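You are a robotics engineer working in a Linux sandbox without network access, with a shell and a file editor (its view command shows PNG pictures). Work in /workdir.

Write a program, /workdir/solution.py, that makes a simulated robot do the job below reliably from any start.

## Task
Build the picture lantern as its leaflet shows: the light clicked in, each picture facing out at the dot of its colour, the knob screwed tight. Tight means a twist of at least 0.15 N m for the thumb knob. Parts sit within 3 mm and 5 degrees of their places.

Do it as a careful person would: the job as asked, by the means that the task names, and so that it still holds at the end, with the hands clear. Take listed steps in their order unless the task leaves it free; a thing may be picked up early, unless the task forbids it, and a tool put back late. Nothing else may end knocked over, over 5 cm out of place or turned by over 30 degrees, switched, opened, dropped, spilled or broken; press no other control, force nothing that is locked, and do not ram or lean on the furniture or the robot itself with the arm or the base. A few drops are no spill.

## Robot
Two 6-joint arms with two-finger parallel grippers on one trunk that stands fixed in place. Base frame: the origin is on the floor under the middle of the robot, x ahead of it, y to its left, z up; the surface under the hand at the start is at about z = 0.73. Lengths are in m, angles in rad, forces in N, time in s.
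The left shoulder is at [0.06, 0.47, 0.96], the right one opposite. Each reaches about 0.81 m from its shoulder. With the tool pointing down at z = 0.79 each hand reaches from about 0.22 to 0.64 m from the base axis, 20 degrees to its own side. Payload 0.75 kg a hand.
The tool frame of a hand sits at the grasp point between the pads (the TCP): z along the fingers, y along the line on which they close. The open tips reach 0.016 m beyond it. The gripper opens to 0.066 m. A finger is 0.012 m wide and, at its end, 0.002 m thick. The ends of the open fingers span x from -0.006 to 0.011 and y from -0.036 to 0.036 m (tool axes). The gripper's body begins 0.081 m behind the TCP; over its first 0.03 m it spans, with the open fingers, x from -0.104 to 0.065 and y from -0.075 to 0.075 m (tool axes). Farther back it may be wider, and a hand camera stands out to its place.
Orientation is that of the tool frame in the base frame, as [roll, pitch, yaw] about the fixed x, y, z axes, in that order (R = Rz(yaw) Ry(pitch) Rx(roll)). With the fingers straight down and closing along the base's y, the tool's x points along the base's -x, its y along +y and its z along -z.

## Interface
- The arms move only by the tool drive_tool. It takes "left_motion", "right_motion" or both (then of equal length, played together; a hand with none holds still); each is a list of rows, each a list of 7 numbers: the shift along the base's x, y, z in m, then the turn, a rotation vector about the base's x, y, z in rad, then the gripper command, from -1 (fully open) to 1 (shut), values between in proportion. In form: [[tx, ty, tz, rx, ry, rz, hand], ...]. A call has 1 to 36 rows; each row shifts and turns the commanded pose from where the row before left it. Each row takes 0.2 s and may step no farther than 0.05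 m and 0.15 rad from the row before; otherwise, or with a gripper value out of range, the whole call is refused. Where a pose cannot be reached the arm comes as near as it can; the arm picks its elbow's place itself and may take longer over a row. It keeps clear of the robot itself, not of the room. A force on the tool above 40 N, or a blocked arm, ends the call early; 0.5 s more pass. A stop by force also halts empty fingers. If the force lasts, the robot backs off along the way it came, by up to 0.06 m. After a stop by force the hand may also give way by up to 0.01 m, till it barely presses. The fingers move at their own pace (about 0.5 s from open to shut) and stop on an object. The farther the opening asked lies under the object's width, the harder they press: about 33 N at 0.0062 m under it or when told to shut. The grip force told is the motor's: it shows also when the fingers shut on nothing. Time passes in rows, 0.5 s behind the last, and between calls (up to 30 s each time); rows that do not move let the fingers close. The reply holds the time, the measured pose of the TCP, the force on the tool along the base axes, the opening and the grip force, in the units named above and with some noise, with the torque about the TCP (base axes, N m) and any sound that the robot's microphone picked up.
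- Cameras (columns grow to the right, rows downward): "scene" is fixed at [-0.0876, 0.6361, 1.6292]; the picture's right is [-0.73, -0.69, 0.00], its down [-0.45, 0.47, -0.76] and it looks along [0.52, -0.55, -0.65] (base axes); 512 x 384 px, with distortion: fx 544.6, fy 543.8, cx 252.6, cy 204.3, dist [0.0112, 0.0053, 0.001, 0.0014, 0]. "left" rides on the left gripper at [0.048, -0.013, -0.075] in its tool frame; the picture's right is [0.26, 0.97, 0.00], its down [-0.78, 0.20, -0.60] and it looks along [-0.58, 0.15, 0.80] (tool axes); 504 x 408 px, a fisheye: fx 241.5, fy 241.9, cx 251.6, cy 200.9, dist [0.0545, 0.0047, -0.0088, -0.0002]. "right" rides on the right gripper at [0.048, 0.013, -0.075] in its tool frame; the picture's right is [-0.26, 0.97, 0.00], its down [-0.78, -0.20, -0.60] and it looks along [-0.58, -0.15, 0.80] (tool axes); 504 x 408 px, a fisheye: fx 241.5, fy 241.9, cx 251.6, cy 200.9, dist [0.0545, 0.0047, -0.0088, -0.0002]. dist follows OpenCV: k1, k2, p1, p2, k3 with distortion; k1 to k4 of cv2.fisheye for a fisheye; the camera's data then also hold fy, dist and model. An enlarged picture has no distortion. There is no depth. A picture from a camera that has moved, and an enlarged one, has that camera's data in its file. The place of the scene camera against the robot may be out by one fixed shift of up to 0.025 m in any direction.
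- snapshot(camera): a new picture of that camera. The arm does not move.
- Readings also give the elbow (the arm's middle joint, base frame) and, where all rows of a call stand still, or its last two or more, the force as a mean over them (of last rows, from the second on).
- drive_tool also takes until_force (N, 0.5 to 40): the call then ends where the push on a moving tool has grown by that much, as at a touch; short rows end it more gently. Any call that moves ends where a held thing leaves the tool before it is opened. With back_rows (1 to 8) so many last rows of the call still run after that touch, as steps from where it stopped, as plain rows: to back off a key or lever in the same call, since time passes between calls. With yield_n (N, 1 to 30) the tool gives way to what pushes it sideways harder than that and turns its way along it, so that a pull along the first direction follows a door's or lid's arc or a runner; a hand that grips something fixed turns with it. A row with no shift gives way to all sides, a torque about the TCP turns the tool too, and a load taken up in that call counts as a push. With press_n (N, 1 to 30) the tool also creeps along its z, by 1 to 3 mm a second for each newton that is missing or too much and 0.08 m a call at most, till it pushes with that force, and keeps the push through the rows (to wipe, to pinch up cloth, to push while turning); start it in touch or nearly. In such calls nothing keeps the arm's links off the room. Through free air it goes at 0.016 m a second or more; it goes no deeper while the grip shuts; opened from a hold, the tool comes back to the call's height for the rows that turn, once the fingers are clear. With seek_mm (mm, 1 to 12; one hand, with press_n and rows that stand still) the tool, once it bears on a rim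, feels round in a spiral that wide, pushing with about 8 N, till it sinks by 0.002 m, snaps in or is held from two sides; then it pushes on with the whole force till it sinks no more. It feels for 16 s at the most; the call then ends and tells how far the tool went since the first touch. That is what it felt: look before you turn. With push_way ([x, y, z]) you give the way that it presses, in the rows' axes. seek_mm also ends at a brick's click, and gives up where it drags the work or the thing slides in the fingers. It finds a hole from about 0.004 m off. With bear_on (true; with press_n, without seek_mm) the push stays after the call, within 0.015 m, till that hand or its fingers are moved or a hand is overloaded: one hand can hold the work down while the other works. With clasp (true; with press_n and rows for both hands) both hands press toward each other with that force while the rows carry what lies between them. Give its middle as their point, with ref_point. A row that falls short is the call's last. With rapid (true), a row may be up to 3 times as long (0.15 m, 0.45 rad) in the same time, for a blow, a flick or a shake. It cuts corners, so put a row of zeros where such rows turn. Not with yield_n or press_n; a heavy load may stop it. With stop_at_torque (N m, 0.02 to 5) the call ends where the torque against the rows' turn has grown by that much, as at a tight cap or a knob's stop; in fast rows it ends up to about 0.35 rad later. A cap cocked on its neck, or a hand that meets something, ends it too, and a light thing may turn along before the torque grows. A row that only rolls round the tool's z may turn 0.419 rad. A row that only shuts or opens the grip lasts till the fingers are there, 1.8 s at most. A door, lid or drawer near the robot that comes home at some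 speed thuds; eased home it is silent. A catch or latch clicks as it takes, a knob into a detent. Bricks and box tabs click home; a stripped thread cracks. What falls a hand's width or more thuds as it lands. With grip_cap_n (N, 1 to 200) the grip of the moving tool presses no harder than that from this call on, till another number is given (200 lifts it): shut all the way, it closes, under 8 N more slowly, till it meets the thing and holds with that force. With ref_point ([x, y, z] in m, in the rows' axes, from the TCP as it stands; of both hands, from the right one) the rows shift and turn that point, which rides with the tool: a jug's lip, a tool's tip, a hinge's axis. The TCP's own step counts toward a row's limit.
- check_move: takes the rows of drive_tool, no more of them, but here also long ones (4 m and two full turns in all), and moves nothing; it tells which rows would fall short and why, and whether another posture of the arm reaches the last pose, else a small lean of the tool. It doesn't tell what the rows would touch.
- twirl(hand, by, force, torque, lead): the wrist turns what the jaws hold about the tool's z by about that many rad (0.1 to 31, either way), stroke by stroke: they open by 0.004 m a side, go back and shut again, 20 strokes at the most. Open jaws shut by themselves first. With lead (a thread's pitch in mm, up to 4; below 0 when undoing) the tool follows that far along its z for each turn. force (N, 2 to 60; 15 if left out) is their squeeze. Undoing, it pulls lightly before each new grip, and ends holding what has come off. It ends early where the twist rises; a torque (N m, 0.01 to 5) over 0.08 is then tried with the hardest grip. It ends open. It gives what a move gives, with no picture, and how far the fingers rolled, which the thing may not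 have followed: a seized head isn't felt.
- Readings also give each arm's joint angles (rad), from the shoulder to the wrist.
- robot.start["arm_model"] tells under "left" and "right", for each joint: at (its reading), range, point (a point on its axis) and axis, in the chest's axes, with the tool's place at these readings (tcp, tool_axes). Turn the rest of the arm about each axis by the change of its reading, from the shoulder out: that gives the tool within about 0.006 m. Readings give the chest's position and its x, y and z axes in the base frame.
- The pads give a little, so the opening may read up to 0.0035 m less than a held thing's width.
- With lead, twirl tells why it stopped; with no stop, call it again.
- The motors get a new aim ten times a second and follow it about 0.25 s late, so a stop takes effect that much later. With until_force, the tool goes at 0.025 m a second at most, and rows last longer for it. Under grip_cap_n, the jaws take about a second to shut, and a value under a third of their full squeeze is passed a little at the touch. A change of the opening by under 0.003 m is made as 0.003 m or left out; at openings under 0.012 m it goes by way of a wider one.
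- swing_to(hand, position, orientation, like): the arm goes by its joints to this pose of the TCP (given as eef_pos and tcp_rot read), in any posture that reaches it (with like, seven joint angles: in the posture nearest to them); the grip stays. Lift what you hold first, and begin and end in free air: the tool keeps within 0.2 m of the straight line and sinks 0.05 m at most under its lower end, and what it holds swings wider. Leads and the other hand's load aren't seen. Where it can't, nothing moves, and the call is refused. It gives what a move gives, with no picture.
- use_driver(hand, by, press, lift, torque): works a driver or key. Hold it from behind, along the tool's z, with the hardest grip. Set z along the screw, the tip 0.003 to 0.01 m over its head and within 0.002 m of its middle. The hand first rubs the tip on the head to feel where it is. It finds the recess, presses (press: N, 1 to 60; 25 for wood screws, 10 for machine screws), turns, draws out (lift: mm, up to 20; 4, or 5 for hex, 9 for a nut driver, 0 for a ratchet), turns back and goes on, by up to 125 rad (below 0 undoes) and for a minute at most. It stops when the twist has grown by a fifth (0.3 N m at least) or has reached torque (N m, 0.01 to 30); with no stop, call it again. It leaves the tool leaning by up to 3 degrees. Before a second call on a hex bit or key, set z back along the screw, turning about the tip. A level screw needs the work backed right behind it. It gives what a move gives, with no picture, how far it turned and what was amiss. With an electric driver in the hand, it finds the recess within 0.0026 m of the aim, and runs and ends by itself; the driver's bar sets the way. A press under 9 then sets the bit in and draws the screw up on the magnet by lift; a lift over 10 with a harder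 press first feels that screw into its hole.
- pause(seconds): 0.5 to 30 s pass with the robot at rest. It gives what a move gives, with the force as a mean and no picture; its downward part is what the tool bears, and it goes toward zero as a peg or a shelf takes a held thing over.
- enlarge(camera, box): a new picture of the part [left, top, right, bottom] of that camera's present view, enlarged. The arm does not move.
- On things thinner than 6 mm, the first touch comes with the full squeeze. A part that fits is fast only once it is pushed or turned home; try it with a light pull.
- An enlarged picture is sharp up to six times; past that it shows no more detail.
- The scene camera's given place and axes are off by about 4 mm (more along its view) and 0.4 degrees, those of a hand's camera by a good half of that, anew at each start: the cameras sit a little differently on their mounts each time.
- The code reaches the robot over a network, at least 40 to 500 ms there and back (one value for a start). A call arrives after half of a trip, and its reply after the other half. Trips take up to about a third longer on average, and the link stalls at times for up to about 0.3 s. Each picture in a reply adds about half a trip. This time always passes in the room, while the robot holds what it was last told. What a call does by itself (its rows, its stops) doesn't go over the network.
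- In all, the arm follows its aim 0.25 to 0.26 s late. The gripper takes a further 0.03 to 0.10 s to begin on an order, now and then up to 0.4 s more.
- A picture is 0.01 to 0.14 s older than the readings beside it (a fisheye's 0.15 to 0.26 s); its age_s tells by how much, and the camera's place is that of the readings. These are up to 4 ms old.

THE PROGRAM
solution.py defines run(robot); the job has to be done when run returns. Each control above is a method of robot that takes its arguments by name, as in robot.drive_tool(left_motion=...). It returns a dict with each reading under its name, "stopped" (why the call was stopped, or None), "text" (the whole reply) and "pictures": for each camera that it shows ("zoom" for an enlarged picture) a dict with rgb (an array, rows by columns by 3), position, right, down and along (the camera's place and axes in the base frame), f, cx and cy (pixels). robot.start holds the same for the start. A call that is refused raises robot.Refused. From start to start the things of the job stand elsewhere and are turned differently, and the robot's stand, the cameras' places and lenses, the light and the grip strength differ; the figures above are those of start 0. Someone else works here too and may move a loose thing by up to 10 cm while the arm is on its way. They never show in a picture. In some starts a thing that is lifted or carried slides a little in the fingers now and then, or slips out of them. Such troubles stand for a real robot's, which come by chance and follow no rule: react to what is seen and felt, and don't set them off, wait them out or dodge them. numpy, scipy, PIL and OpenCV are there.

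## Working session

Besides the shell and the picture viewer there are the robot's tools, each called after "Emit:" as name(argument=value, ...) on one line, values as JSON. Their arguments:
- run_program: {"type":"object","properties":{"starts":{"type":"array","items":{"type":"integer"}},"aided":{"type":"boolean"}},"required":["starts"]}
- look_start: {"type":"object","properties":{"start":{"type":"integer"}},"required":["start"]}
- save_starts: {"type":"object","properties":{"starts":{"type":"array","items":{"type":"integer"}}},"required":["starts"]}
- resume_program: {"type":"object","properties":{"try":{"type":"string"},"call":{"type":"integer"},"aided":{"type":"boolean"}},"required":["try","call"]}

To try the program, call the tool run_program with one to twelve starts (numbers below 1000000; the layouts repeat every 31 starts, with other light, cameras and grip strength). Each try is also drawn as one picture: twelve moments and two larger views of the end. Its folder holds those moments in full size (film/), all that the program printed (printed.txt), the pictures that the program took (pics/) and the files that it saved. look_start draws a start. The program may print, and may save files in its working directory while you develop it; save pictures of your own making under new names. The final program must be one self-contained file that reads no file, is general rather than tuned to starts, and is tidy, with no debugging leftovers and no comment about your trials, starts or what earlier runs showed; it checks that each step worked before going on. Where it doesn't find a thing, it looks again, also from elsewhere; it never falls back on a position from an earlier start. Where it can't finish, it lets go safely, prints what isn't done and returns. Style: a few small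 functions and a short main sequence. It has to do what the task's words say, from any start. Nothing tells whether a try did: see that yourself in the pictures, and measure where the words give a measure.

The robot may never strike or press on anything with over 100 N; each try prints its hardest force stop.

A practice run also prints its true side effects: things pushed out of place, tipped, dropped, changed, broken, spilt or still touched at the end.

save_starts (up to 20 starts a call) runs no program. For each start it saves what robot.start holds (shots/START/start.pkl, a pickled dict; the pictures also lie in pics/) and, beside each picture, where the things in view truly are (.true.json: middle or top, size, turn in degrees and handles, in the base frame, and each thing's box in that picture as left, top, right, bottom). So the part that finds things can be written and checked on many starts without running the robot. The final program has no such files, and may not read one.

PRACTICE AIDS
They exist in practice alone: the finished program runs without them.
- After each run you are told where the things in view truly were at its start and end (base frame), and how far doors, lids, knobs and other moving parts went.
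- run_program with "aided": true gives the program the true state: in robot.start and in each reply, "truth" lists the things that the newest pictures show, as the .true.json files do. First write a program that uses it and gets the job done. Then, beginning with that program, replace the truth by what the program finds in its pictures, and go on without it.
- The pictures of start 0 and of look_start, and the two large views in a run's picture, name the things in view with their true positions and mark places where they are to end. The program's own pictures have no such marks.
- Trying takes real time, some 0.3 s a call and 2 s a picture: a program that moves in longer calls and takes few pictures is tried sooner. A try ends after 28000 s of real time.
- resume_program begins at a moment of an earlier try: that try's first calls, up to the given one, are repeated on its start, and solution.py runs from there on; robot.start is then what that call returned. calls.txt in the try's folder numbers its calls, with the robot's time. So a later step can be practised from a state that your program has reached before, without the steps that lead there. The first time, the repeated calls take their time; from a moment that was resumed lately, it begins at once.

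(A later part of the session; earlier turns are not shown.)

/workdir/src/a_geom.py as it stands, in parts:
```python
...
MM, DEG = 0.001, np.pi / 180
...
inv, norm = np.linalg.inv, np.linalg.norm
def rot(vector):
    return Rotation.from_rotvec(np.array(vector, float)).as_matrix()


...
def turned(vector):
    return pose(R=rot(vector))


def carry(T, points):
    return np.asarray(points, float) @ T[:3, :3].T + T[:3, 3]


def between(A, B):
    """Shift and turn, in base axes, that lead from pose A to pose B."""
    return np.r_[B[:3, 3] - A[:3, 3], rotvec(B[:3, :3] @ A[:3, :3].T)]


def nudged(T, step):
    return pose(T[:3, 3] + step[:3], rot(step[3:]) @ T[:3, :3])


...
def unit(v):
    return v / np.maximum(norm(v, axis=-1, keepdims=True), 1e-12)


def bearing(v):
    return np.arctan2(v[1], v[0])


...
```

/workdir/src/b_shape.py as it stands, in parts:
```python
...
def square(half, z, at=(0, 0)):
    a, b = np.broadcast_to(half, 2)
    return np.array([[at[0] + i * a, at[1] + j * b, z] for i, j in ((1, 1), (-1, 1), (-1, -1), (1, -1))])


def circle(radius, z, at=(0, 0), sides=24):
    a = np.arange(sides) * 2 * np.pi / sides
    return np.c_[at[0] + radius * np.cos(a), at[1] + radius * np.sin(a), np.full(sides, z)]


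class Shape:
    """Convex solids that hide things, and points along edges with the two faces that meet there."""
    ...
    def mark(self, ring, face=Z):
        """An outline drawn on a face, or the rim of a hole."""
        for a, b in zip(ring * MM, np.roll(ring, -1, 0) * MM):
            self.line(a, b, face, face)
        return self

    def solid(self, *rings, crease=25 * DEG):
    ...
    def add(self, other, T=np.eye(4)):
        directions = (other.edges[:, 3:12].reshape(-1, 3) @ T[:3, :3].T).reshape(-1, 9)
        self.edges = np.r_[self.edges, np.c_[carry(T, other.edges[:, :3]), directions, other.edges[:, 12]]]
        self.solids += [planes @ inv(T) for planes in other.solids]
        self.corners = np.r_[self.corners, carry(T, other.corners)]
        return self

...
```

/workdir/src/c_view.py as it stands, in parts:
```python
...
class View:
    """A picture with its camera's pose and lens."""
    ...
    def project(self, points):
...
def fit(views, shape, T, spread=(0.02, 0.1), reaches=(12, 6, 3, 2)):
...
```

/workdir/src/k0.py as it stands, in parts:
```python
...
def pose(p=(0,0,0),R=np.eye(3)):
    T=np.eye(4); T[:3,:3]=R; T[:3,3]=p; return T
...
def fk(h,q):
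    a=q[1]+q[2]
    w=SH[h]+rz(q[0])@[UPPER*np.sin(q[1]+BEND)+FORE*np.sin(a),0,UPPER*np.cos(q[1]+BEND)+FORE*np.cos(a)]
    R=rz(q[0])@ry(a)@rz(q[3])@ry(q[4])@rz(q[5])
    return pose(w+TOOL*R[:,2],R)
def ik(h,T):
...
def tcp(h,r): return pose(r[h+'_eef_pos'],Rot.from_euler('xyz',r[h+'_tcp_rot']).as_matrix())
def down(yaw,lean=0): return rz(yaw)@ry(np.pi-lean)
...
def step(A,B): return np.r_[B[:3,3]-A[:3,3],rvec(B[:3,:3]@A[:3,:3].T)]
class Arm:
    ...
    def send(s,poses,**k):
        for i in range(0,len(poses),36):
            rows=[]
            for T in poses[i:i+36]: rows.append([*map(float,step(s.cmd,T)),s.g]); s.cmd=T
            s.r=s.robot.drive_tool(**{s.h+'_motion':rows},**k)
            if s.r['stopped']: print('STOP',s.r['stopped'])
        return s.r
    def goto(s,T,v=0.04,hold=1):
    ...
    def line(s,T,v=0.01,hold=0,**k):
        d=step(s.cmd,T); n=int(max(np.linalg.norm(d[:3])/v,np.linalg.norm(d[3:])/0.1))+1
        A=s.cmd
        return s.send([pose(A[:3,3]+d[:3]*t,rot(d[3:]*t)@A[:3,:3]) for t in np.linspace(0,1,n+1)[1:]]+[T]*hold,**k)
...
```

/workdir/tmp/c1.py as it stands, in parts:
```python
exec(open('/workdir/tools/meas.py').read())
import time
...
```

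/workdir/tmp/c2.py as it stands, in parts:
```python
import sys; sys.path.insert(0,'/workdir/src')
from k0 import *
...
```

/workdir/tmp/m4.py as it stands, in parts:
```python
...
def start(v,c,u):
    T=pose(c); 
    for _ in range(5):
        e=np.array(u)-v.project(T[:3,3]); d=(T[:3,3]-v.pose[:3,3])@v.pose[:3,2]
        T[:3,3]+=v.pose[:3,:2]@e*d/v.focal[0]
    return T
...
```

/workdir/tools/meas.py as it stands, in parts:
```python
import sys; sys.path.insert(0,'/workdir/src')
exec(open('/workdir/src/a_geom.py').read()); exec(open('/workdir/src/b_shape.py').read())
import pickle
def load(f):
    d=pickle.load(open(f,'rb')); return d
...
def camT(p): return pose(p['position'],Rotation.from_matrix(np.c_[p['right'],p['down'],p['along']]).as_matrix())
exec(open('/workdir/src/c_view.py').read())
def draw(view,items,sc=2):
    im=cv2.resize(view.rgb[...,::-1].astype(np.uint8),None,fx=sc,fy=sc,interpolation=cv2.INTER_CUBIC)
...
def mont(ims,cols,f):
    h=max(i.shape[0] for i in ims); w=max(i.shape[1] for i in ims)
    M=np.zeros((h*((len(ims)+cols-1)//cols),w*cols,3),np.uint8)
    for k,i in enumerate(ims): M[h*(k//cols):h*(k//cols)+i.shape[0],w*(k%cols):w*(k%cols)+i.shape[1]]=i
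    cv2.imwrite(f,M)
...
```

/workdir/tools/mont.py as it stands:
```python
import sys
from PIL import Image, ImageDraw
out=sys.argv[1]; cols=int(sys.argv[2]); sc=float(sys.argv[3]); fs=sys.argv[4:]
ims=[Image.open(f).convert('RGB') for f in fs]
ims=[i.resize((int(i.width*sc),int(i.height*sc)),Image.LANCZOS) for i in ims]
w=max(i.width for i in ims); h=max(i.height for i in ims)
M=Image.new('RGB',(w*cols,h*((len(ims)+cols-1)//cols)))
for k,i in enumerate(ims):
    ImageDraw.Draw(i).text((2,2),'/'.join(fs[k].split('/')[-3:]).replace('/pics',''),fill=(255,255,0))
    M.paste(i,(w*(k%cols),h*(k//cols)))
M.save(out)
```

View /workdir/tmp/a.png

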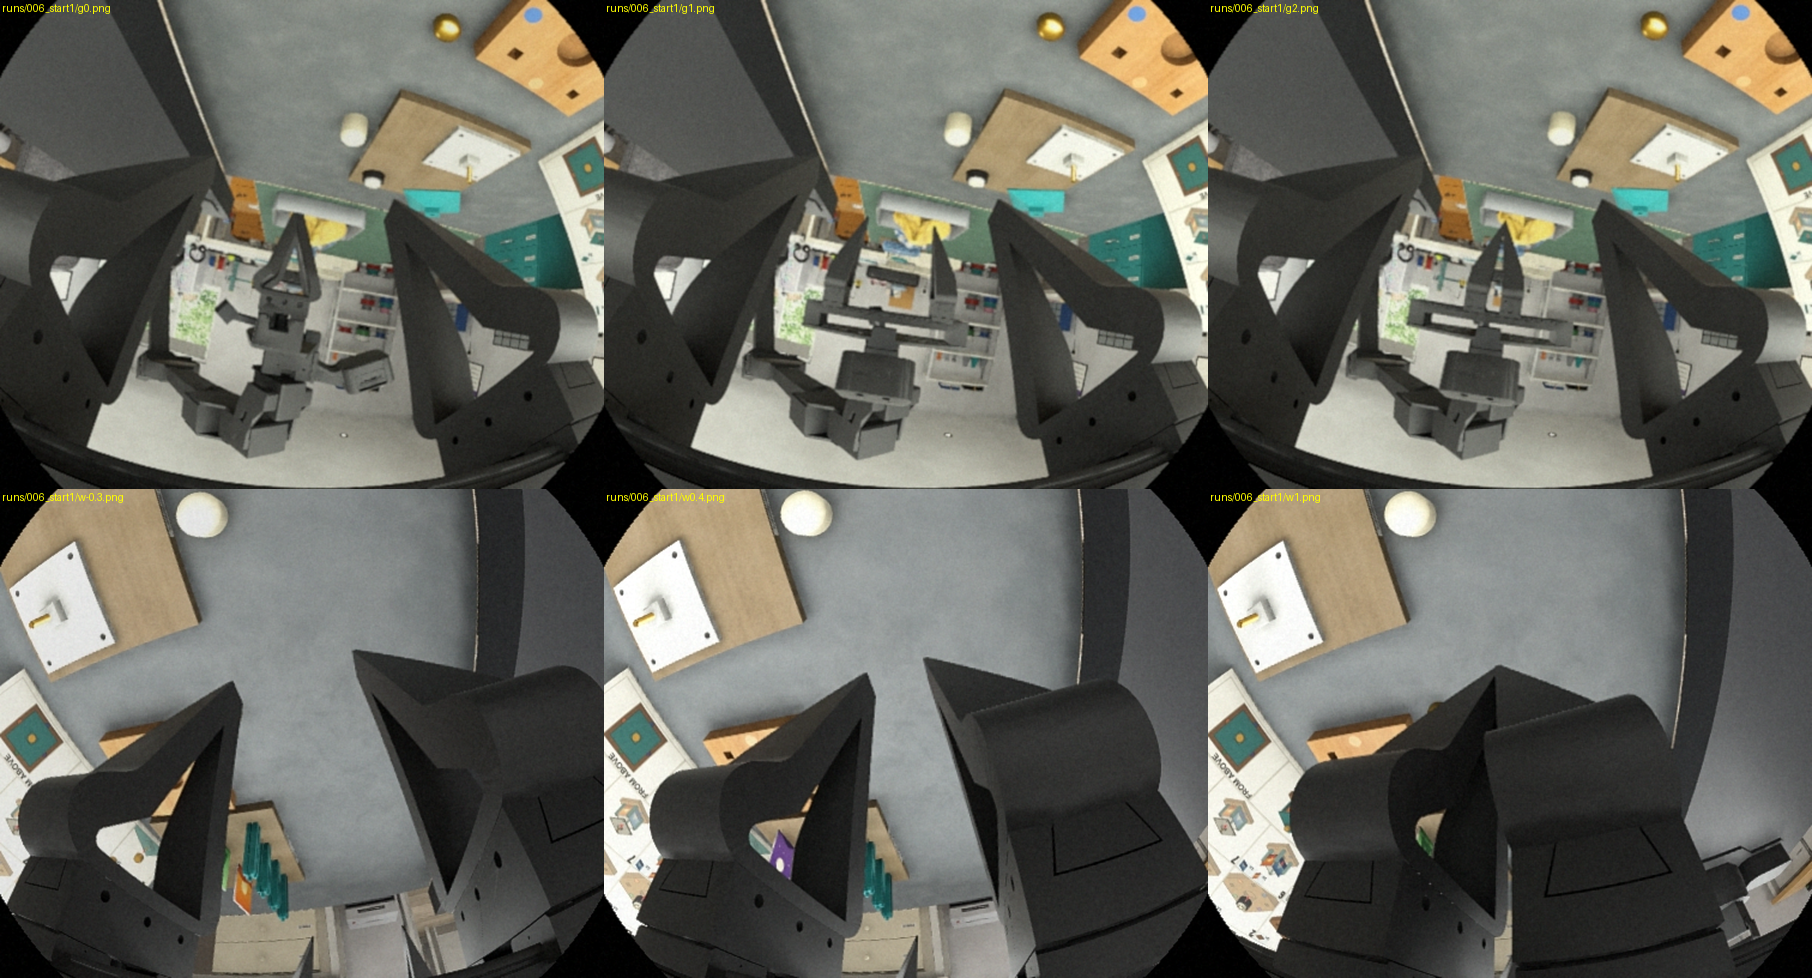

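```bash
cd /workdir; cat > solution.py <<'E'
import sys; sys.path.insert(0,'/workdir/src')
from k0 import *
def run(robot):
    a=Arm(robot,'left'); h='left'
    rng=np.random.default_rng(int(robot.start['right_eef_pos'][0]*1e4))
    P=pose([0.36,0.1,0.88],down(-0.7,0.0)); a.goto(raised(P),hold=1); a.goto(P,hold=1); q0=ik(h,P); log=[]
    def rec(tag,x=None):
        log.append((tag,x,a.r['t'],ik(h,a.cmd),ik(h,tcp(h,a.r)),tcp(h,a.r),a.r[h+'_ft_force'],a.r[h+'_moment'])); return log[-1][4]-log[-1][3]
    sg=np.array([1,1,-1,1,1,1]); c=[]
    for s in (1,-1,1,-1):
        a.send([fk(h,q0+s*sg*0.03*k/5) for k in range(-3,6)]); c.append(rec('sweep',s))
    c=np.mean(c,0)
    for mode in ('pulse','hold','step'):
      for i in range(70):
        q=log[-1][4]; x=rng.uniform(-1,1,6)*np.array([18,30,24,24,24,24])*1e-3*(1 if mode=='pulse' else 0.75)
        x=np.where(np.abs(q-q0)>0.04,-np.abs(x)*np.sign(q-q0),x)
        if mode=='pulse': a.send([fk(h,q-c+x),fk(h,q-c)])
        if mode=='hold': a.send([fk(h,q-c+x)]*3+[fk(h,q-c)])
        if mode=='step': a.send([fk(h,q-c+x)])
        rec(mode,x)
    pickle.dump((c,log),open('fr.pkl','wb'))
def raised(P):
    P=P.copy(); P[2,3]+=.1; return P
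E
cat > tmp/c3.py <<'E'
import sys,glob; sys.path.insert(0,'/workdir/src')
from k0 import *
import cv2
np.set_printoptions(precision=2,suppress=True,linewidth=180)
def jac(h,q):
    T=fk(h,q); return np.stack([step(T,fk(h,q+1e-6*e))/1e-6 for e in np.eye(6)],1)
im=np.full((900,1800,3),255,np.uint8)
for f,col in zip(sorted(glob.glob(sys.argv[1]+'*/fr.pkl')),[(0,0,255),(255,0,0),(0,150,0)]):
    c,log=pickle.load(open(f,'rb'))
    print('c',c*1e3,'half band',np.abs(np.mean([(l[4]-l[3])*l[1] for l in log[:4]],0))*1e3)
    E=np.array([l[3]-l[4] for l in log]); tau=np.array([jac('left',l[4]).T@np.r_[l[6],l[7]] for l in log])
    F=np.array([np.polyfit(E[:,j],tau[:,j],1) for j in range(6)]); print(' K',F[:,0],'centre',F[:,1]/F[:,0]*1e3,'noise',(tau-E*F[:,0]-F[:,1]).std(0))
    for a,b in zip(log,log[1:]):
        if b[0]=='sweep': continue
        r=['pulse','hold','step'].index(b[0])
        for j in range(6): cv2.circle(im,(int(150+300*j+b[1][j]*5e3),int(150+300*r-np.clip((b[4]-a[4])[j]*10e3,-148,148))),2,col,-1)
for j in range(6):
    for k in (-2,-1,0,1,2): cv2.line(im,(150+300*j+50*k,0),(150+300*j+50*k,900),(200,200,200) if k else (0,0,0))
for r in range(3):
    for k in (-2,-1,0,1,2): cv2.line(im,(0,150+300*r+50*k),(1800,150+300*r+50*k),(200,200,200) if k else (0,0,0))
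cv2.imwrite('/workdir/tmp/a.png',im)
E
```

```text
(no output)
```

Emit:
run_program(starts=[0,1,2])

```text
start 0: the program ran to its end; ended at 334 s after 216 calls; force stops 0; side effects: none; picture: runs/007_start0/film.png
truly, at the start (base frame, m): lantern base middle [0.574, -0.013, 0.743], turned 24.0 degrees; corner post middle [0.54, 0.325, 0.79], turned -90.0 degrees; corner post middle [0.54, 0.265, 0.79], turned -90.0 degrees; corner post middle [0.54, 0.205, 0.79], turned -90.0 degrees; corner post middle [0.54, 0.145, 0.79], turned -90.0 degrees; blue picture panel middle [0.683, 0.295, 0.779], turned -90.0 degrees; orange picture panel middle [0.61, 0.295, 0.779], turned -90.0 degrees; green picture panel middle [0.61, 0.175, 0.779], turned -90.0 degrees; purple picture panel middle [0.683, 0.175, 0.779], turned -90.0 degrees; light globe middle [0.467, -0.161, 0.751], turned 161.0 degrees; ceiling plate middle [0.65, -0.22, 0.772], turned -90.0 degrees; lantern roof middle [0.683, -0.416, 0.764], turned 143.0 degrees; light module middle [0.54, -0.385, 0.752], turned 180.0 degrees; thumb knob middle [0.48, -0.259, 0.739], turned -82.0 degrees
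truly, at the end (base frame, m): lantern base middle [0.574, -0.013, 0.743], turned 24.0 degrees; corner post middle [0.54, 0.325, 0.79], turned -90.0 degrees; corner post middle [0.54, 0.265, 0.79], turned -90.0 degrees; corner post middle [0.54, 0.205, 0.79], turned -90.0 degrees; corner post middle [0.54, 0.145, 0.79], turned -90.0 degrees; blue picture panel middle [0.683, 0.295, 0.779], turned -90.0 degrees; orange picture panel middle [0.61, 0.295, 0.779], turned -90.0 degrees; green picture panel middle [0.61, 0.175, 0.779], turned -90.0 degrees; purple picture panel middle [0.683, 0.175, 0.779], turned -90.0 degrees; light globe middle [0.467, -0.161, 0.751], turned 161.0 degrees; ceiling plate middle [0.65, -0.22, 0.772], turned -90.0 degrees; lantern roof middle [0.683, -0.416, 0.764], turned 143.0 degrees; light module middle [0.54, -0.385, 0.752], turned 180.0 degrees; thumb knob middle [0.48, -0.259, 0.739], turned -82.0 degrees; lantern wall board middle [0.61, 0.235, 0.738], turned -90.0 degrees

start 1: the program ran to its end; ended at 264 s after 216 calls; force stops 0; side effects: none; picture: runs/007_start1/film.png
truly, at the start (base frame, m): lantern base middle [0.571, 0.111, 0.743], turned -93.0 degrees; corner post middle [0.49, 0.425, 0.79], turned -90.0 degrees; corner post middle [0.49, 0.365, 0.79], turned -90.0 degrees; corner post middle [0.49, 0.305, 0.79], turned -90.0 degrees; corner post middle [0.49, 0.245, 0.79], turned -90.0 degrees; blue picture panel middle [0.632, 0.395, 0.779], turned -90.0 degrees; orange picture panel middle [0.56, 0.395, 0.779], turned -90.0 degrees; green picture panel middle [0.56, 0.275, 0.779], turned -90.0 degrees; purple picture panel middle [0.632, 0.275, 0.779], turned -90.0 degrees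; light globe middle [0.416, -0.163, 0.751], turned 178.0 degrees; ceiling plate middle [0.602, -0.134, 0.772], turned -90.0 degrees; lantern roof middle [0.654, -0.344, 0.764], turned -56.0 degrees; light module middle [0.493, -0.3, 0.752], turned -180.0 degrees; thumb knob middle [0.457, 0.048, 0.739], turned 165.0 degrees; lantern roof board middle [0.562, -0.21, 0.738], turned -90.0 degrees; lantern wall board middle [0.56, 0.335, 0.738], turned -90.0 degrees
truly, at the end (base frame, m): lantern base middle [0.571, 0.111, 0.743], turned -93.0 degrees; corner post middle [0.49, 0.425, 0.79], turned -90.0 degrees; corner post middle [0.49, 0.365, 0.79], turned -90.0 degrees; corner post middle [0.49, 0.305, 0.79], turned -90.0 degrees; corner post middle [0.49, 0.245, 0.79], turned -90.0 degrees; blue picture panel middle [0.632, 0.395, 0.779], turned -90.0 degrees; orange picture panel middle [0.56, 0.395, 0.779], turned -90.0 degrees; green picture panel middle [0.56, 0.275, 0.779], turned -90.0 degrees; purple picture panel middle [0.632, 0.275, 0.779], turned -90.0 degrees; light globe middle [0.416, -0.163, 0.751], turned 178.0 degrees; ceiling plate middle [0.602, -0.134, 0.772], turned -90.0 degrees; lantern roof middle [0.654, -0.344, 0.764], turned -56.0 degrees; light module middle [0.493, -0.3, 0.752], turned -180.0 degrees; thumb knob middle [0.457, 0.048, 0.739], turned 165.0 degrees; lantern wall board middle [0.56, 0.335, 0.738], turned -90.0 degrees; lantern roof board middle [0.562, -0.21, 0.738], turned -90.0 degrees

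start 2: the program ran to its end; ended at 307 s after 216 calls; force stops 0; side effects: none; picture: runs/007_start2/film.png
truly, at the start (base frame, m): lantern base middle [0.504, 0.027, 0.743], turned 151.0 degrees; corner post middle [0.49, 0.375, 0.79], turned -90.0 degrees; corner post middle [0.49, 0.315, 0.79], turned -90.0 degrees; corner post middle [0.49, 0.255, 0.79], turned -90.0 degrees; corner post middle [0.49, 0.195, 0.79], turned -90.0 degrees; blue picture panel middle [0.633, 0.345, 0.779], turned -90.0 degrees; orange picture panel middle [0.56, 0.345, 0.779], turned -90.0 degrees; green picture panel middle [0.56, 0.225, 0.779], turned -90.0 degrees; purple picture panel middle [0.633, 0.225, 0.779], turned -90.0 degrees; light globe middle [0.429, -0.156, 0.751], turned -13.0 degrees; ceiling plate middle [0.6, -0.17, 0.772], turned -90.0 degrees; lantern roof middle [0.678, -0.329, 0.763], turned -54.0 degrees; light module middle [0.489, -0.414, 0.747], turned -72.0 degrees; thumb knob middle [0.432, -0.236, 0.739], turned -173.0 degrees; lantern roof board middle [0.56, -0.245, 0.738], turned -90.0 degrees; lantern wall board middle [0.56, 0.285, 0.738], turned -90.0 degrees
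truly, at the end (base frame, m): lantern base middle [0.504, 0.027, 0.743], turned 151.0 degrees; corner post middle [0.49, 0.375, 0.79], turned -90.0 degrees; corner post middle [0.49, 0.315, 0.79], turned -90.0 degrees; corner post middle [0.49, 0.255, 0.79], turned -90.0 degrees; corner post middle [0.49, 0.195, 0.79], turned -90.0 degrees; blue picture panel middle [0.633, 0.345, 0.779], turned -90.0 degrees; orange picture panel middle [0.56, 0.345, 0.779], turned -90.0 degrees; green picture panel middle [0.56, 0.225, 0.779], turned -90.0 degrees; purple picture panel middle [0.633, 0.225, 0.779], turned -90.0 degrees; light globe middle [0.429, -0.156, 0.751], turned -13.0 degrees; ceiling plate middle [0.6, -0.17, 0.772], turned -90.0 degrees; lantern roof middle [0.678, -0.329, 0.763], turned -54.0 degrees; light module middle [0.489, -0.414, 0.747], turned -72.0 degrees; thumb knob middle [0.432, -0.236, 0.739], turned -173.0 degrees; lantern wall board middle [0.56, 0.285, 0.738], turned -90.0 degrees; lantern roof board middle [0.56, -0.245, 0.738], turned -90.0 degrees
```

```bash
cd /workdir; python3 tmp/c3.py runs/007
```

```text
c [ -5.5    0.81  18.67  17.75  -3.95 -15.33] half band [ 4.27 13.65  9.93  4.38  3.91  3.88]
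 K [ -18.2   -32.   -118.27  -10.    -30.12   -6.36] centre [ -5.74  -4.97  19.06  18.17  -0.85 -13.44] noise [0.23 0.47 0.71 0.1  0.54 0.04]
c [  4.86   1.09  16.03 -13.27  -5.25   9.13] half band [ 4.36 13.92  9.38  3.63  3.61  3.15]
 K [ -26.18  -18.49 -106.21  -13.6   -28.34   -7.33] centre [  3.88  -6.75  21.22 -13.01   1.08  10.76] noise [0.23 0.48 0.79 0.11 0.59 0.04]
c [  4.83  -4.91  20.92 -14.37  -4.58   7.22] half band [ 3.83 15.07 10.86  2.94  5.02  4.61]
 K [ -11.63  -26.51 -106.27   -7.61  -45.69   -8.03] centre [  3.43 -11.92  19.3  -17.35  -3.97   8.07] noise [0.22 0.47 0.82 0.1  0.57 0.04]
```

View /workdir/tmp/a.png

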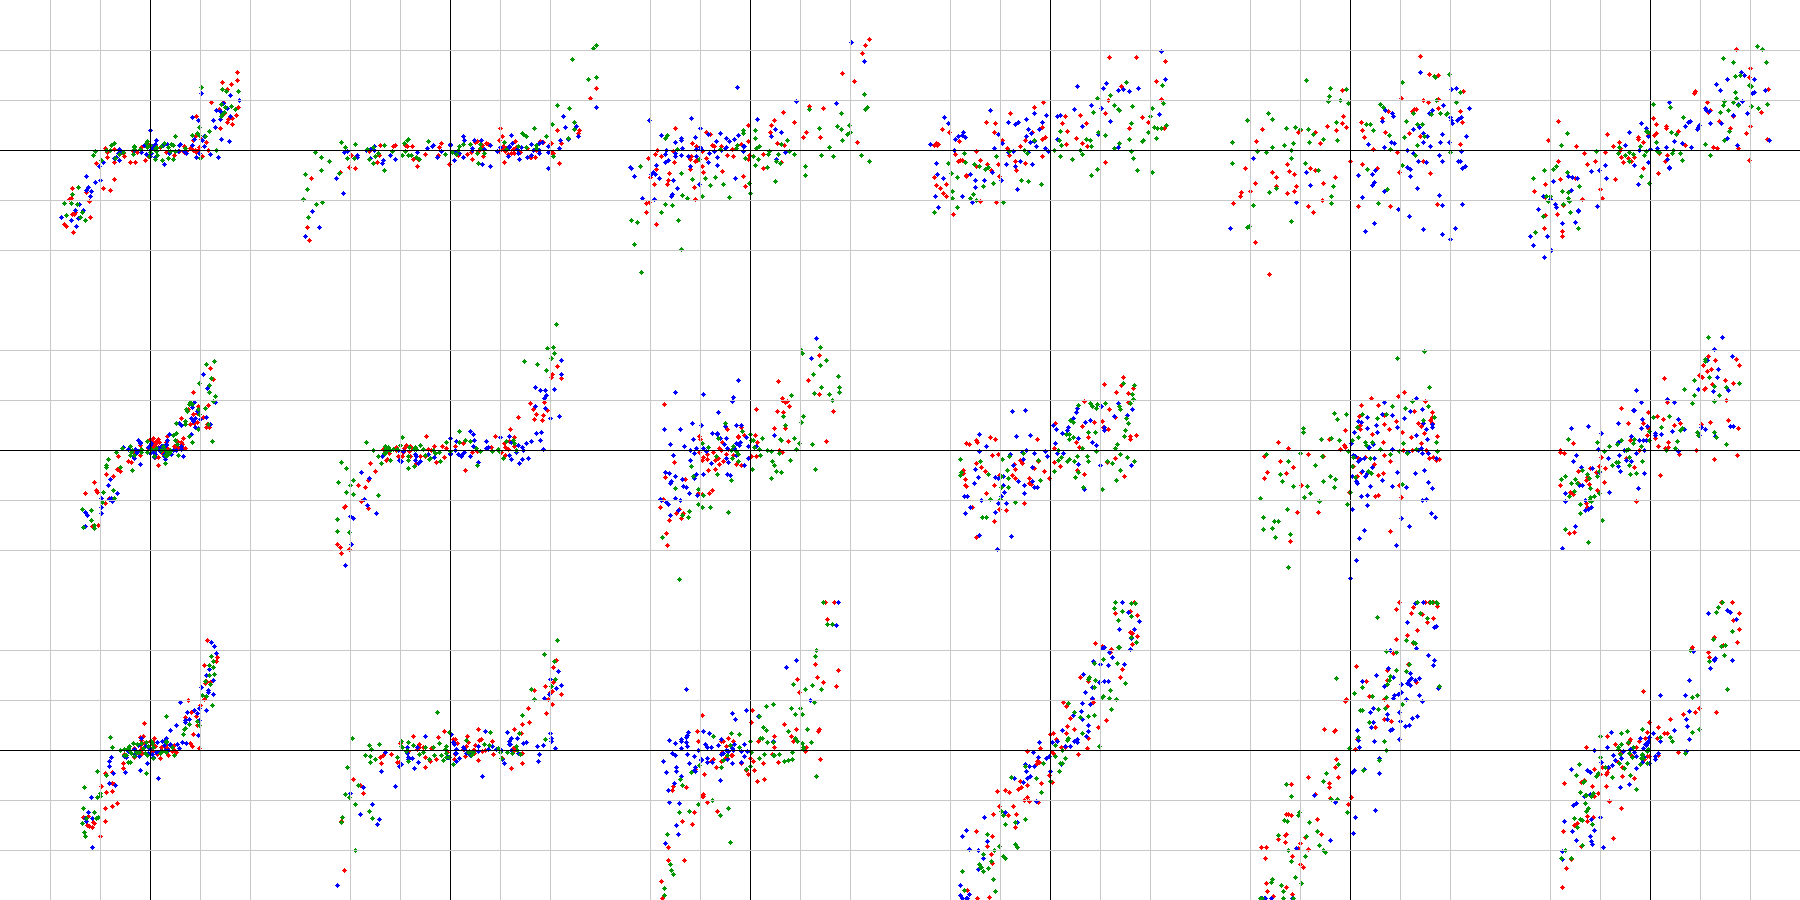

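```bash
cd /workdir
cat > src/b2_parts.py <<'E'

def lathe(*profile, crease=25 * DEG, spacing=1.5):
    """A convex turned solid from (radius, height) pairs."""
    return Shape(spacing).solid(*(circle(*ring) for ring in profile), crease=crease)


def base_shape():
    shape = Shape().solid(square(75, 0), square(75, 26)).mark(circle(22.4, 26))
    for socket, dot in zip(square(46, 0), circle(63, 0, sides=4)):
        shape.mark(square(6.3, 26, socket)).mark(circle(8.5, 26, dot, 12))
    return shape


def post_shape():
    shape = Shape().solid(square(6, 0), square(6, 12)).solid(square(5, 12), square(5, 101))
    for corner in square(5.45, 0):
        shape.solid(square(3.55, 12, corner), square(3.55, 96, corner), square(2.05, 101, corner), crease=8 * DEG)
    return shape.solid(*(circle(r, z, sides=12) for r, z in ((3, 101), (3, 105), (1.6, 108.7))), crease=35 * DEG)


def plate_shape():
    shape = Shape().solid(square(57, 0), square(57, 7)).solid(square(12, 7), square(12, 19), square(10, 22))
    for hole in square(46, 0):
        shape.mark(circle(3.7, 7, hole, 12))
    return shape.add(lathe((3.9, 22), (3.9, 48.8), (3, 50)))


def roof_shape():
    shape = Shape().solid(square(60, 0), square(60, 3), square(16, 22), crease=8 * DEG)
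    return shape.solid(square(16, 22), square(16, 34)).mark(circle(4.7, 34, sides=12))


def hand_shape(opening):
    """The gripper in its tool frame."""
    shape = Shape(12)
    for side in (1, -1):
        rings = [square((wide, thick / 2), z, (at, side * (opening / MM + thick) / 2))
                 for z, at, wide, thick in ((16, 2.5, 8.5, 2.5), (-42, 0, 29, 20), (-81, 0, 22, 20))]
        shape.solid(*rings)
    shape.solid(square((24, 75), -81), square((24, 75), -112)).solid(square((32, 35), -112), square((32, 35), -215))
    shape.solid(square((22, 26), -62, (45, 0)), square((22, 26), -105, (45, 0)))
    return shape.solid(square((22, 28), -98, (-85, 0)), square((50, 28), -160, (-75, 0)))


SHAPES = {
    "base": base_shape(), "post": post_shape(), "plate": plate_shape(), "roof": roof_shape(),
    "light": lathe((22, 0), (22, 24)).add(lathe((16, 24), (16, 31), (14.5, 33), crease=60 * DEG)),
    "globe": lathe((19.5, 0), (19.5, 32.5), (16, 40), (7, 43), crease=60 * DEG).mark(circle(16.6, 0), -Z),
    "knob": lathe((13.8, 0), (13.8, 13), (10.6, 17), (5.5, 19), crease=60 * DEG).mark(circle(4, 0, sides=12), -Z),
    "panel": Shape().solid(square((1.5, 40.5), 0), square((1.5, 40.5), 88)),
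    "rack": Shape(5).solid(square((110, 125), 0), square((110, 125), 17)),
    "tray": Shape(5).solid(square((110, 145), 0), square((110, 145), 17)),
}

E
cat > src/d_arm.py <<'E'

# ---------------------------------------------------------------- arms

UPPER, BEND, FORE, TOOL = 0.3059, 0.1974, 0.300, 0.1997
LOWEST = np.array([-2.9, -1.7, 0.45, -1.9, 0.25, -2.92])
HIGHEST = np.array([2.9, 1.16, 2.9, 1.9, 2.1, 2.92])
DEAD_BAND = np.array([4.5, 13, 9, 3, 3, 3.5]) * 1e-3


def pointing(heading, lean=0.0):
    """Tool axes: fingers down, tipped by lean toward the heading, camera behind."""
    return rot(heading * Z) @ rot((np.pi - lean) * Y)


def spin(axis, angle):
    angle = np.asarray(angle)
    return Rotation.from_rotvec(angle.reshape(-1, 1) * axis).as_matrix().reshape(*angle.shape, 3, 3)


class Arm:
    """Kinematics, calibration and friction-aware motion of one arm."""

    def __init__(self, robot, name):
        self.robot, self.name, start = robot, name, robot.start
        self.shoulder = np.add(start["arm_model"][name]["point"][1], start["chest position"])
        self.errors, self.grip, self.held, self.hold = np.zeros(10), -1.0, None, np.eye(4)
        self.note(start)
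        self.lens = View(start["pictures"][name])
        self.mount = inv(self.read) @ self.lens.pose
        self.aim, self.droop, self.way = self.read, np.zeros(6), np.zeros(6)

    def forward(self, q):
        pitch = q[1] + q[2]
        wrist = UPPER * spin(Y, q[1] + BEND)[:, 2] + FORE * spin(Y, pitch)[:, 2]
        R = spin(Z, q[0]) @ Rotation.from_euler("YZY", [pitch, q[3], q[4]]).as_matrix() @ spin(Z, q[5])
        return pose(self.shoulder + spin(Z, q[0]) @ wrist + TOOL * R[:, 2], R)

    def inverse(self, T):
        """Joint angles for one or many poses; a pose too far away gives the stretched arm."""
        wrist = T[..., :3, 3] - TOOL * T[..., :3, 2] - self.shoulder
        reach = norm(wrist, axis=-1)
        elbow = np.arccos(np.clip((reach ** 2 - UPPER ** 2 - FORE ** 2) / (2 * UPPER * FORE), -1, 1))
        upper = np.arccos(wrist[..., 2] / reach) - np.arctan2(FORE * np.sin(elbow), UPPER + FORE * np.cos(elbow))
        waist = np.arctan2(wrist[..., 1], wrist[..., 0])
        M = spin(Y, -upper - elbow) @ spin(Z, -waist) @ T[..., :3, :3]
        return np.stack([waist, upper - BEND, elbow + BEND, np.arctan2(M[..., 1, 2], M[..., 0, 2]),
                         np.arccos(M[..., 2, 2].clip(-1, 1)), np.arctan2(M[..., 2, 1], -M[..., 2, 0])], -1)

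    def ease(self, T):
        """How far the joints stay from their limits at these poses; below zero they are out of reach."""
        q = self.inverse(np.asarray(T))
        return np.minimum(q - LOWEST, HIGHEST - q).min(-1)

    def correction(self, q, errors):
        """From the pose that is read to the true one: joint offsets and sag under the arm's weight."""
        T = self.forward(q)
        levers = [(self.forward(q + 1e-4 * e)[2, 3] - T[2, 3]) / 1e-4 for e in np.eye(6)[1:5]]
        levers[2:] = np.tanh(np.array(levers[2:]) / 0.06)
        return self.forward(q + errors[:6] + np.r_[0, errors[6:] * levers, 0]) @ inv(T)

    def note(self, reply):
        self.reply, self.width = reply, reply[self.name + "_width"]
        self.angles = np.delete(reply[self.name + "_joint angles"], 2) * ([-1, 1, 1, -1, 1, -1] if self.name == "left" else 1)
        self.read = pose(reply[self.name + "_eef_pos"], Rotation.from_euler("xyz", reply[self.name + "_tcp_rot"]).as_matrix())
        self.pose = self.correction(self.angles, self.errors) @ self.read
        self.q = self.inverse(self.pose)

    def send(self, aims, **options):
        rows = []
        for aim in aims:
            step = between(self.aim, aim)
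            count = int(max(norm(step[:3]) / 0.048, norm(step[3:]) / 0.145)) + 1
            rows += [[*(step / count).tolist(), float(self.grip)]] * count
            self.aim = aim
        for first in range(0, len(rows), 36):
            self.note(self.robot.drive_tool(**{self.name + "_motion": rows[first:first + 36]}, **options))
            if self.reply["stopped"] or options:
                self.aim, self.way = self.forward(self.q - self.droop), np.zeros(6)
                return

    def follow(self, path, learn=1.0, rest=1):
        """Drive through these joint angles, leading each joint by its friction."""
        aims, anchor = [], self.q
        for q in path:
            moves = np.abs(q - anchor) > 0.002
            self.way, anchor = np.where(moves, np.sign(q - anchor), self.way), np.where(moves, q, anchor)
            aims.append(self.forward(q - self.droop + DEAD_BAND * self.way))
        self.send(aims + aims[-1:] * rest)
        self.droop += learn * (self.q - path[-1]).clip(-0.06, 0.06)

    def slide(self, goal, pace=0.012, **options):
        """Move the tool along a straight line."""
        step = between(self.pose, goal)
        count = int(max(norm(step[:3]), norm(step[3:]) * 0.15) / pace) + 1
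        self.follow([self.inverse(nudged(self.pose, step * (i + 1) / count)) for i in range(count)], **options)

    def sweep(self, goals, pace=0.035):
        """Joint angles on the way through these poses, each joint turning evenly."""
        path = [self.q]
        for goal in goals:
            first, last = path[-1], self.inverse(goal)
            count = int(np.max(np.abs(last - first) * [0.55, 0.55, 0.45, 0.3, 0.3, 0.27]) / pace) + 1
            path += [first + (last - first) * (i + 1) / count for i in range(count)]
        return path[1:]

    def set_opening(self, opening, **options):
        self.grip = np.clip(1 - opening / 0.033, -1, 1)
        self.send([self.aim] * 3, **options)

    def picture(self, points=None):
        """What the hand camera sees, enlarged on these points if they are given."""
        self.lens.pose, box = self.pose @ self.mount, None
        if points is not None:
            pixels = self.lens.project(points).clip(0, self.lens.size)
            half = max(np.ptp(pixels, axis=0).max() / 2 + 8, 45)
            middle = ((pixels.min(0) + pixels.max(0)) / 2).clip(half, self.lens.size - half)
            box = np.r_[middle - half, middle + half].astype(int).tolist() if half < 135 else None
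        if box is None:
            view = View(self.robot.snapshot(camera=self.name)["pictures"][self.name])
        else:
            view = View(self.robot.enlarge(camera=self.name, box=box)["pictures"]["zoom"])
        view.read, view.angles = view.pose, self.angles
        view.pose = self.correction(self.angles, self.errors) @ view.read
        self.pose = view.pose @ inv(self.mount)
        self.q = self.inverse(self.pose)
        view.blockers = [(hand_shape(self.width).fingers, self.pose)]
        return view

    def facing(self, target, distance, heading, lean):
        """The tool pose from which the camera has the target above the fingertips."""
        R = pointing(heading, lean)
        sight = R @ unit(np.array([-0.24, -4 * self.mount[1, 3], 1]))
        return pose(target - distance * sight - R @ self.mount[:3, 3], R)

E
python3 - <<'E'
s=open('/workdir/src/d_arm.py').read()
s=s.replace("[(hand_shape(self.width).fingers, self.pose)]","[(finger_shape(self.width), self.pose)]")
open('/workdir/src/d_arm.py','w').write(s)
s=open('/workdir/src/b2_parts.py').read()
a=s.index("def hand_shape"); b=s.index("    shape.solid(square((24, 75)")
s=s[:a]+'''def finger_shape(opening):
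    shape = Shape(8)
    for side in (1, -1):
        shape.solid(*(square((wide, thick / 2), z, (at, side * (opening / MM + thick) / 2))
                      for z, at, wide, thick in ((16, 2.5, 8.5, 2.5), (-42, 0, 29, 20), (-81, 0, 22, 20))))
    return shape


def hand_shape(opening):
    """Fingers, rail, wrist, camera and bracket, in the tool frame."""
    shape = finger_shape(opening)
'''+s[b:]
open('/workdir/src/b2_parts.py','w').write(s)
E
mkdir -p dev; mv src/k0.py dev/k0.py; mv src/b2_parts.py src/b_shape2.py
cat > tools/build.py <<'E'
"""build.py [dev files...] : concatenates src/*.py (+ dev files) into solution.py"""
import sys,glob
s=''.join(open(f).read() for f in sorted(glob.glob('/workdir/src/*.py')))
for f in sys.argv[1:]: s+='\n\n'+open(f).read()
open('/workdir/solution.py','w').write(s.rstrip('\n')+'\n')
compile(s,'solution.py','exec')
E
python3 - <<'E'
s=open('/workdir/tools/meas.py').read()
s=s.replace("exec(open('/workdir/src/a_geom.py').read()); exec(open('/workdir/src/b_shape.py').read())","import glob\nfor _f in sorted(glob.glob('/workdir/src/*.py')): exec(compile(open(_f).read(),_f,'exec'))").replace("exec(open('/workdir/src/c_view.py').read())\n","")
open('/workdir/tools/meas.py','w').write(s)
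E
cat > dev/collect.py <<'E'
import pickle
def keep(tag,v,a):
    d={k:x for k,x in v.__dict__.items() if k not in('smooth','blockers')}; d['rgb']=v.rgb.astype(np.uint8)
    d.update(tool=a.pose,width=a.width,arm=a.name,mount=a.mount)
    pickle.dump(d,open(tag+'.pkl','wb')); cv2.imwrite(tag+'.png',d['rgb'][...,::-1])
def run(robot):
    log=open('log.txt','w')
    R,L=Arm(robot,'right'),Arm(robot,'left')
    T={t['name']:t for t in robot.start['truth']}
    pickle.dump((T,{k:v for k,v in robot.start.items()}),open('truth.pkl','wb'))
    def go(a,P):
        if a.ease(P)<0: print('skip',P[:3,3],file=log); return False
        a.follow(a.sweep([P])); print(a.name,(between(P,a.pose)*1e3).round(1),(a.droop*1e3).round(),file=log,flush=True); return True
    park={a:pose([0.3,a.shoulder[1]*.9,1.02],pointing(0)) for a in (R,L)}
    go(L,park[L])
    c=np.array([*T['lantern base']['centre'][:2],0.756])
    for a,s in ((R,-1),(L,1)):
        for i,(x,y,hd,ln) in enumerate([(0.33,0.12,0,0.0),(0.5,0.08,0,0.2),(0.52,0.32,0,0.15)]):
            if go(a,pose([x,s*y,1.0],pointing(hd,ln))): keep(f'{a.name}_s{i}',a.picture(),a)
        h0=bearing(c-a.shoulder)
        for i,(d,hd,ln,roll) in enumerate([(0.3,0,0.45,0),(0.3,0.8,0.45,0),(0.3,-0.8,0.45,0),(0.24,0,0.75,0),(0.33,0,0.55,1.4),(0.33,0,0.55,-1.4),(0.36,0,0.25,0),(0.3,0.5,0.7,0),(0.3,-0.5,0.7,0)]):
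            P=a.facing(c,d,h0+hd,ln)
            ax=unit(c-(P@a.mount)[:3,3]); P=pose(c)@turned(ax*roll)@pose(-c)@P
            if go(a,P): keep(f'{a.name}_c{i}',a.picture(c+circle(125,0)*MM),a)
        if a is R:
            for n,k in (('thumb knob','knob'),('light globe','globe'),('light module','light'),('lantern roof','roof'),('ceiling plate','plate')):
                if n not in T: continue
                p=np.array(T[n]['centre']); h=bearing(p-a.shoulder)
                for i,(d,hd,ln) in enumerate([(0.2,0.5,0.35),(0.2,-0.5,0.5)] if k in('knob','globe') else [(0.24,0,0.45)]):
                    if go(a,a.facing(p,d,h+hd,ln)): keep(f'{k}{i}',a.picture(p+circle(100 if k in('roof','plate') else 42,0)*MM),a)
        go(a,park[a])
    go(R,pose([0.36,-0.06,0.95],pointing(0))); go(L,L.facing(np.array([0.36,-0.06,1.02]),0.33,-np.pi/2,1.15))
    keep('g0',L.picture(carry(R.pose,hand_shape(0.066).corners)),L); pickle.dump(R.pose,open('g0r.pkl','wb'))
    go(R,pose([0.36,-0.06,0.95],pointing(np.pi/2)))
    keep('g1',L.picture(carry(R.pose,hand_shape(0.066).corners)),L); pickle.dump(R.pose,open('g1r.pkl','wb'))
E
python3 tools/build.py dev/collect.py; cat > tmp/t.py <<'E'
exec(open('/workdir/tools/meas.py').read())
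class Rb: start=pickle.load(open('/workdir/shots/0/start.pkl','rb'))
for h in 'left','right':
    a=Arm(Rb,h); print(a.q,a.angles,between(a.forward(a.q),a.pose)*1e3,a.ease(a.pose))
for k,s in SHAPES.items(): print(k,len(s.edges),len(s.solids))
E
python3 tmp/t.py
```

```text
[0.73 0.03 1.6  0.   1.55 0.72] [0.73 0.03 1.59 0.   1.54 0.72] [ 0.  0.  0.  0. -0. -0.] 0.5547417989808163
[0.88 0.15 1.42 0.   1.59 0.88] [0.88 0.15 1.42 0.   1.59 0.88] [ 0.  0.  0. -0.  0. -0.] 0.5079163681045529
base 596 1
post 812 7
plate 1000 3
roof 572 2
light 960 2
globe 1128 1
knob 564 1
panel 228 1
rack 388 1
tray 420 1
```

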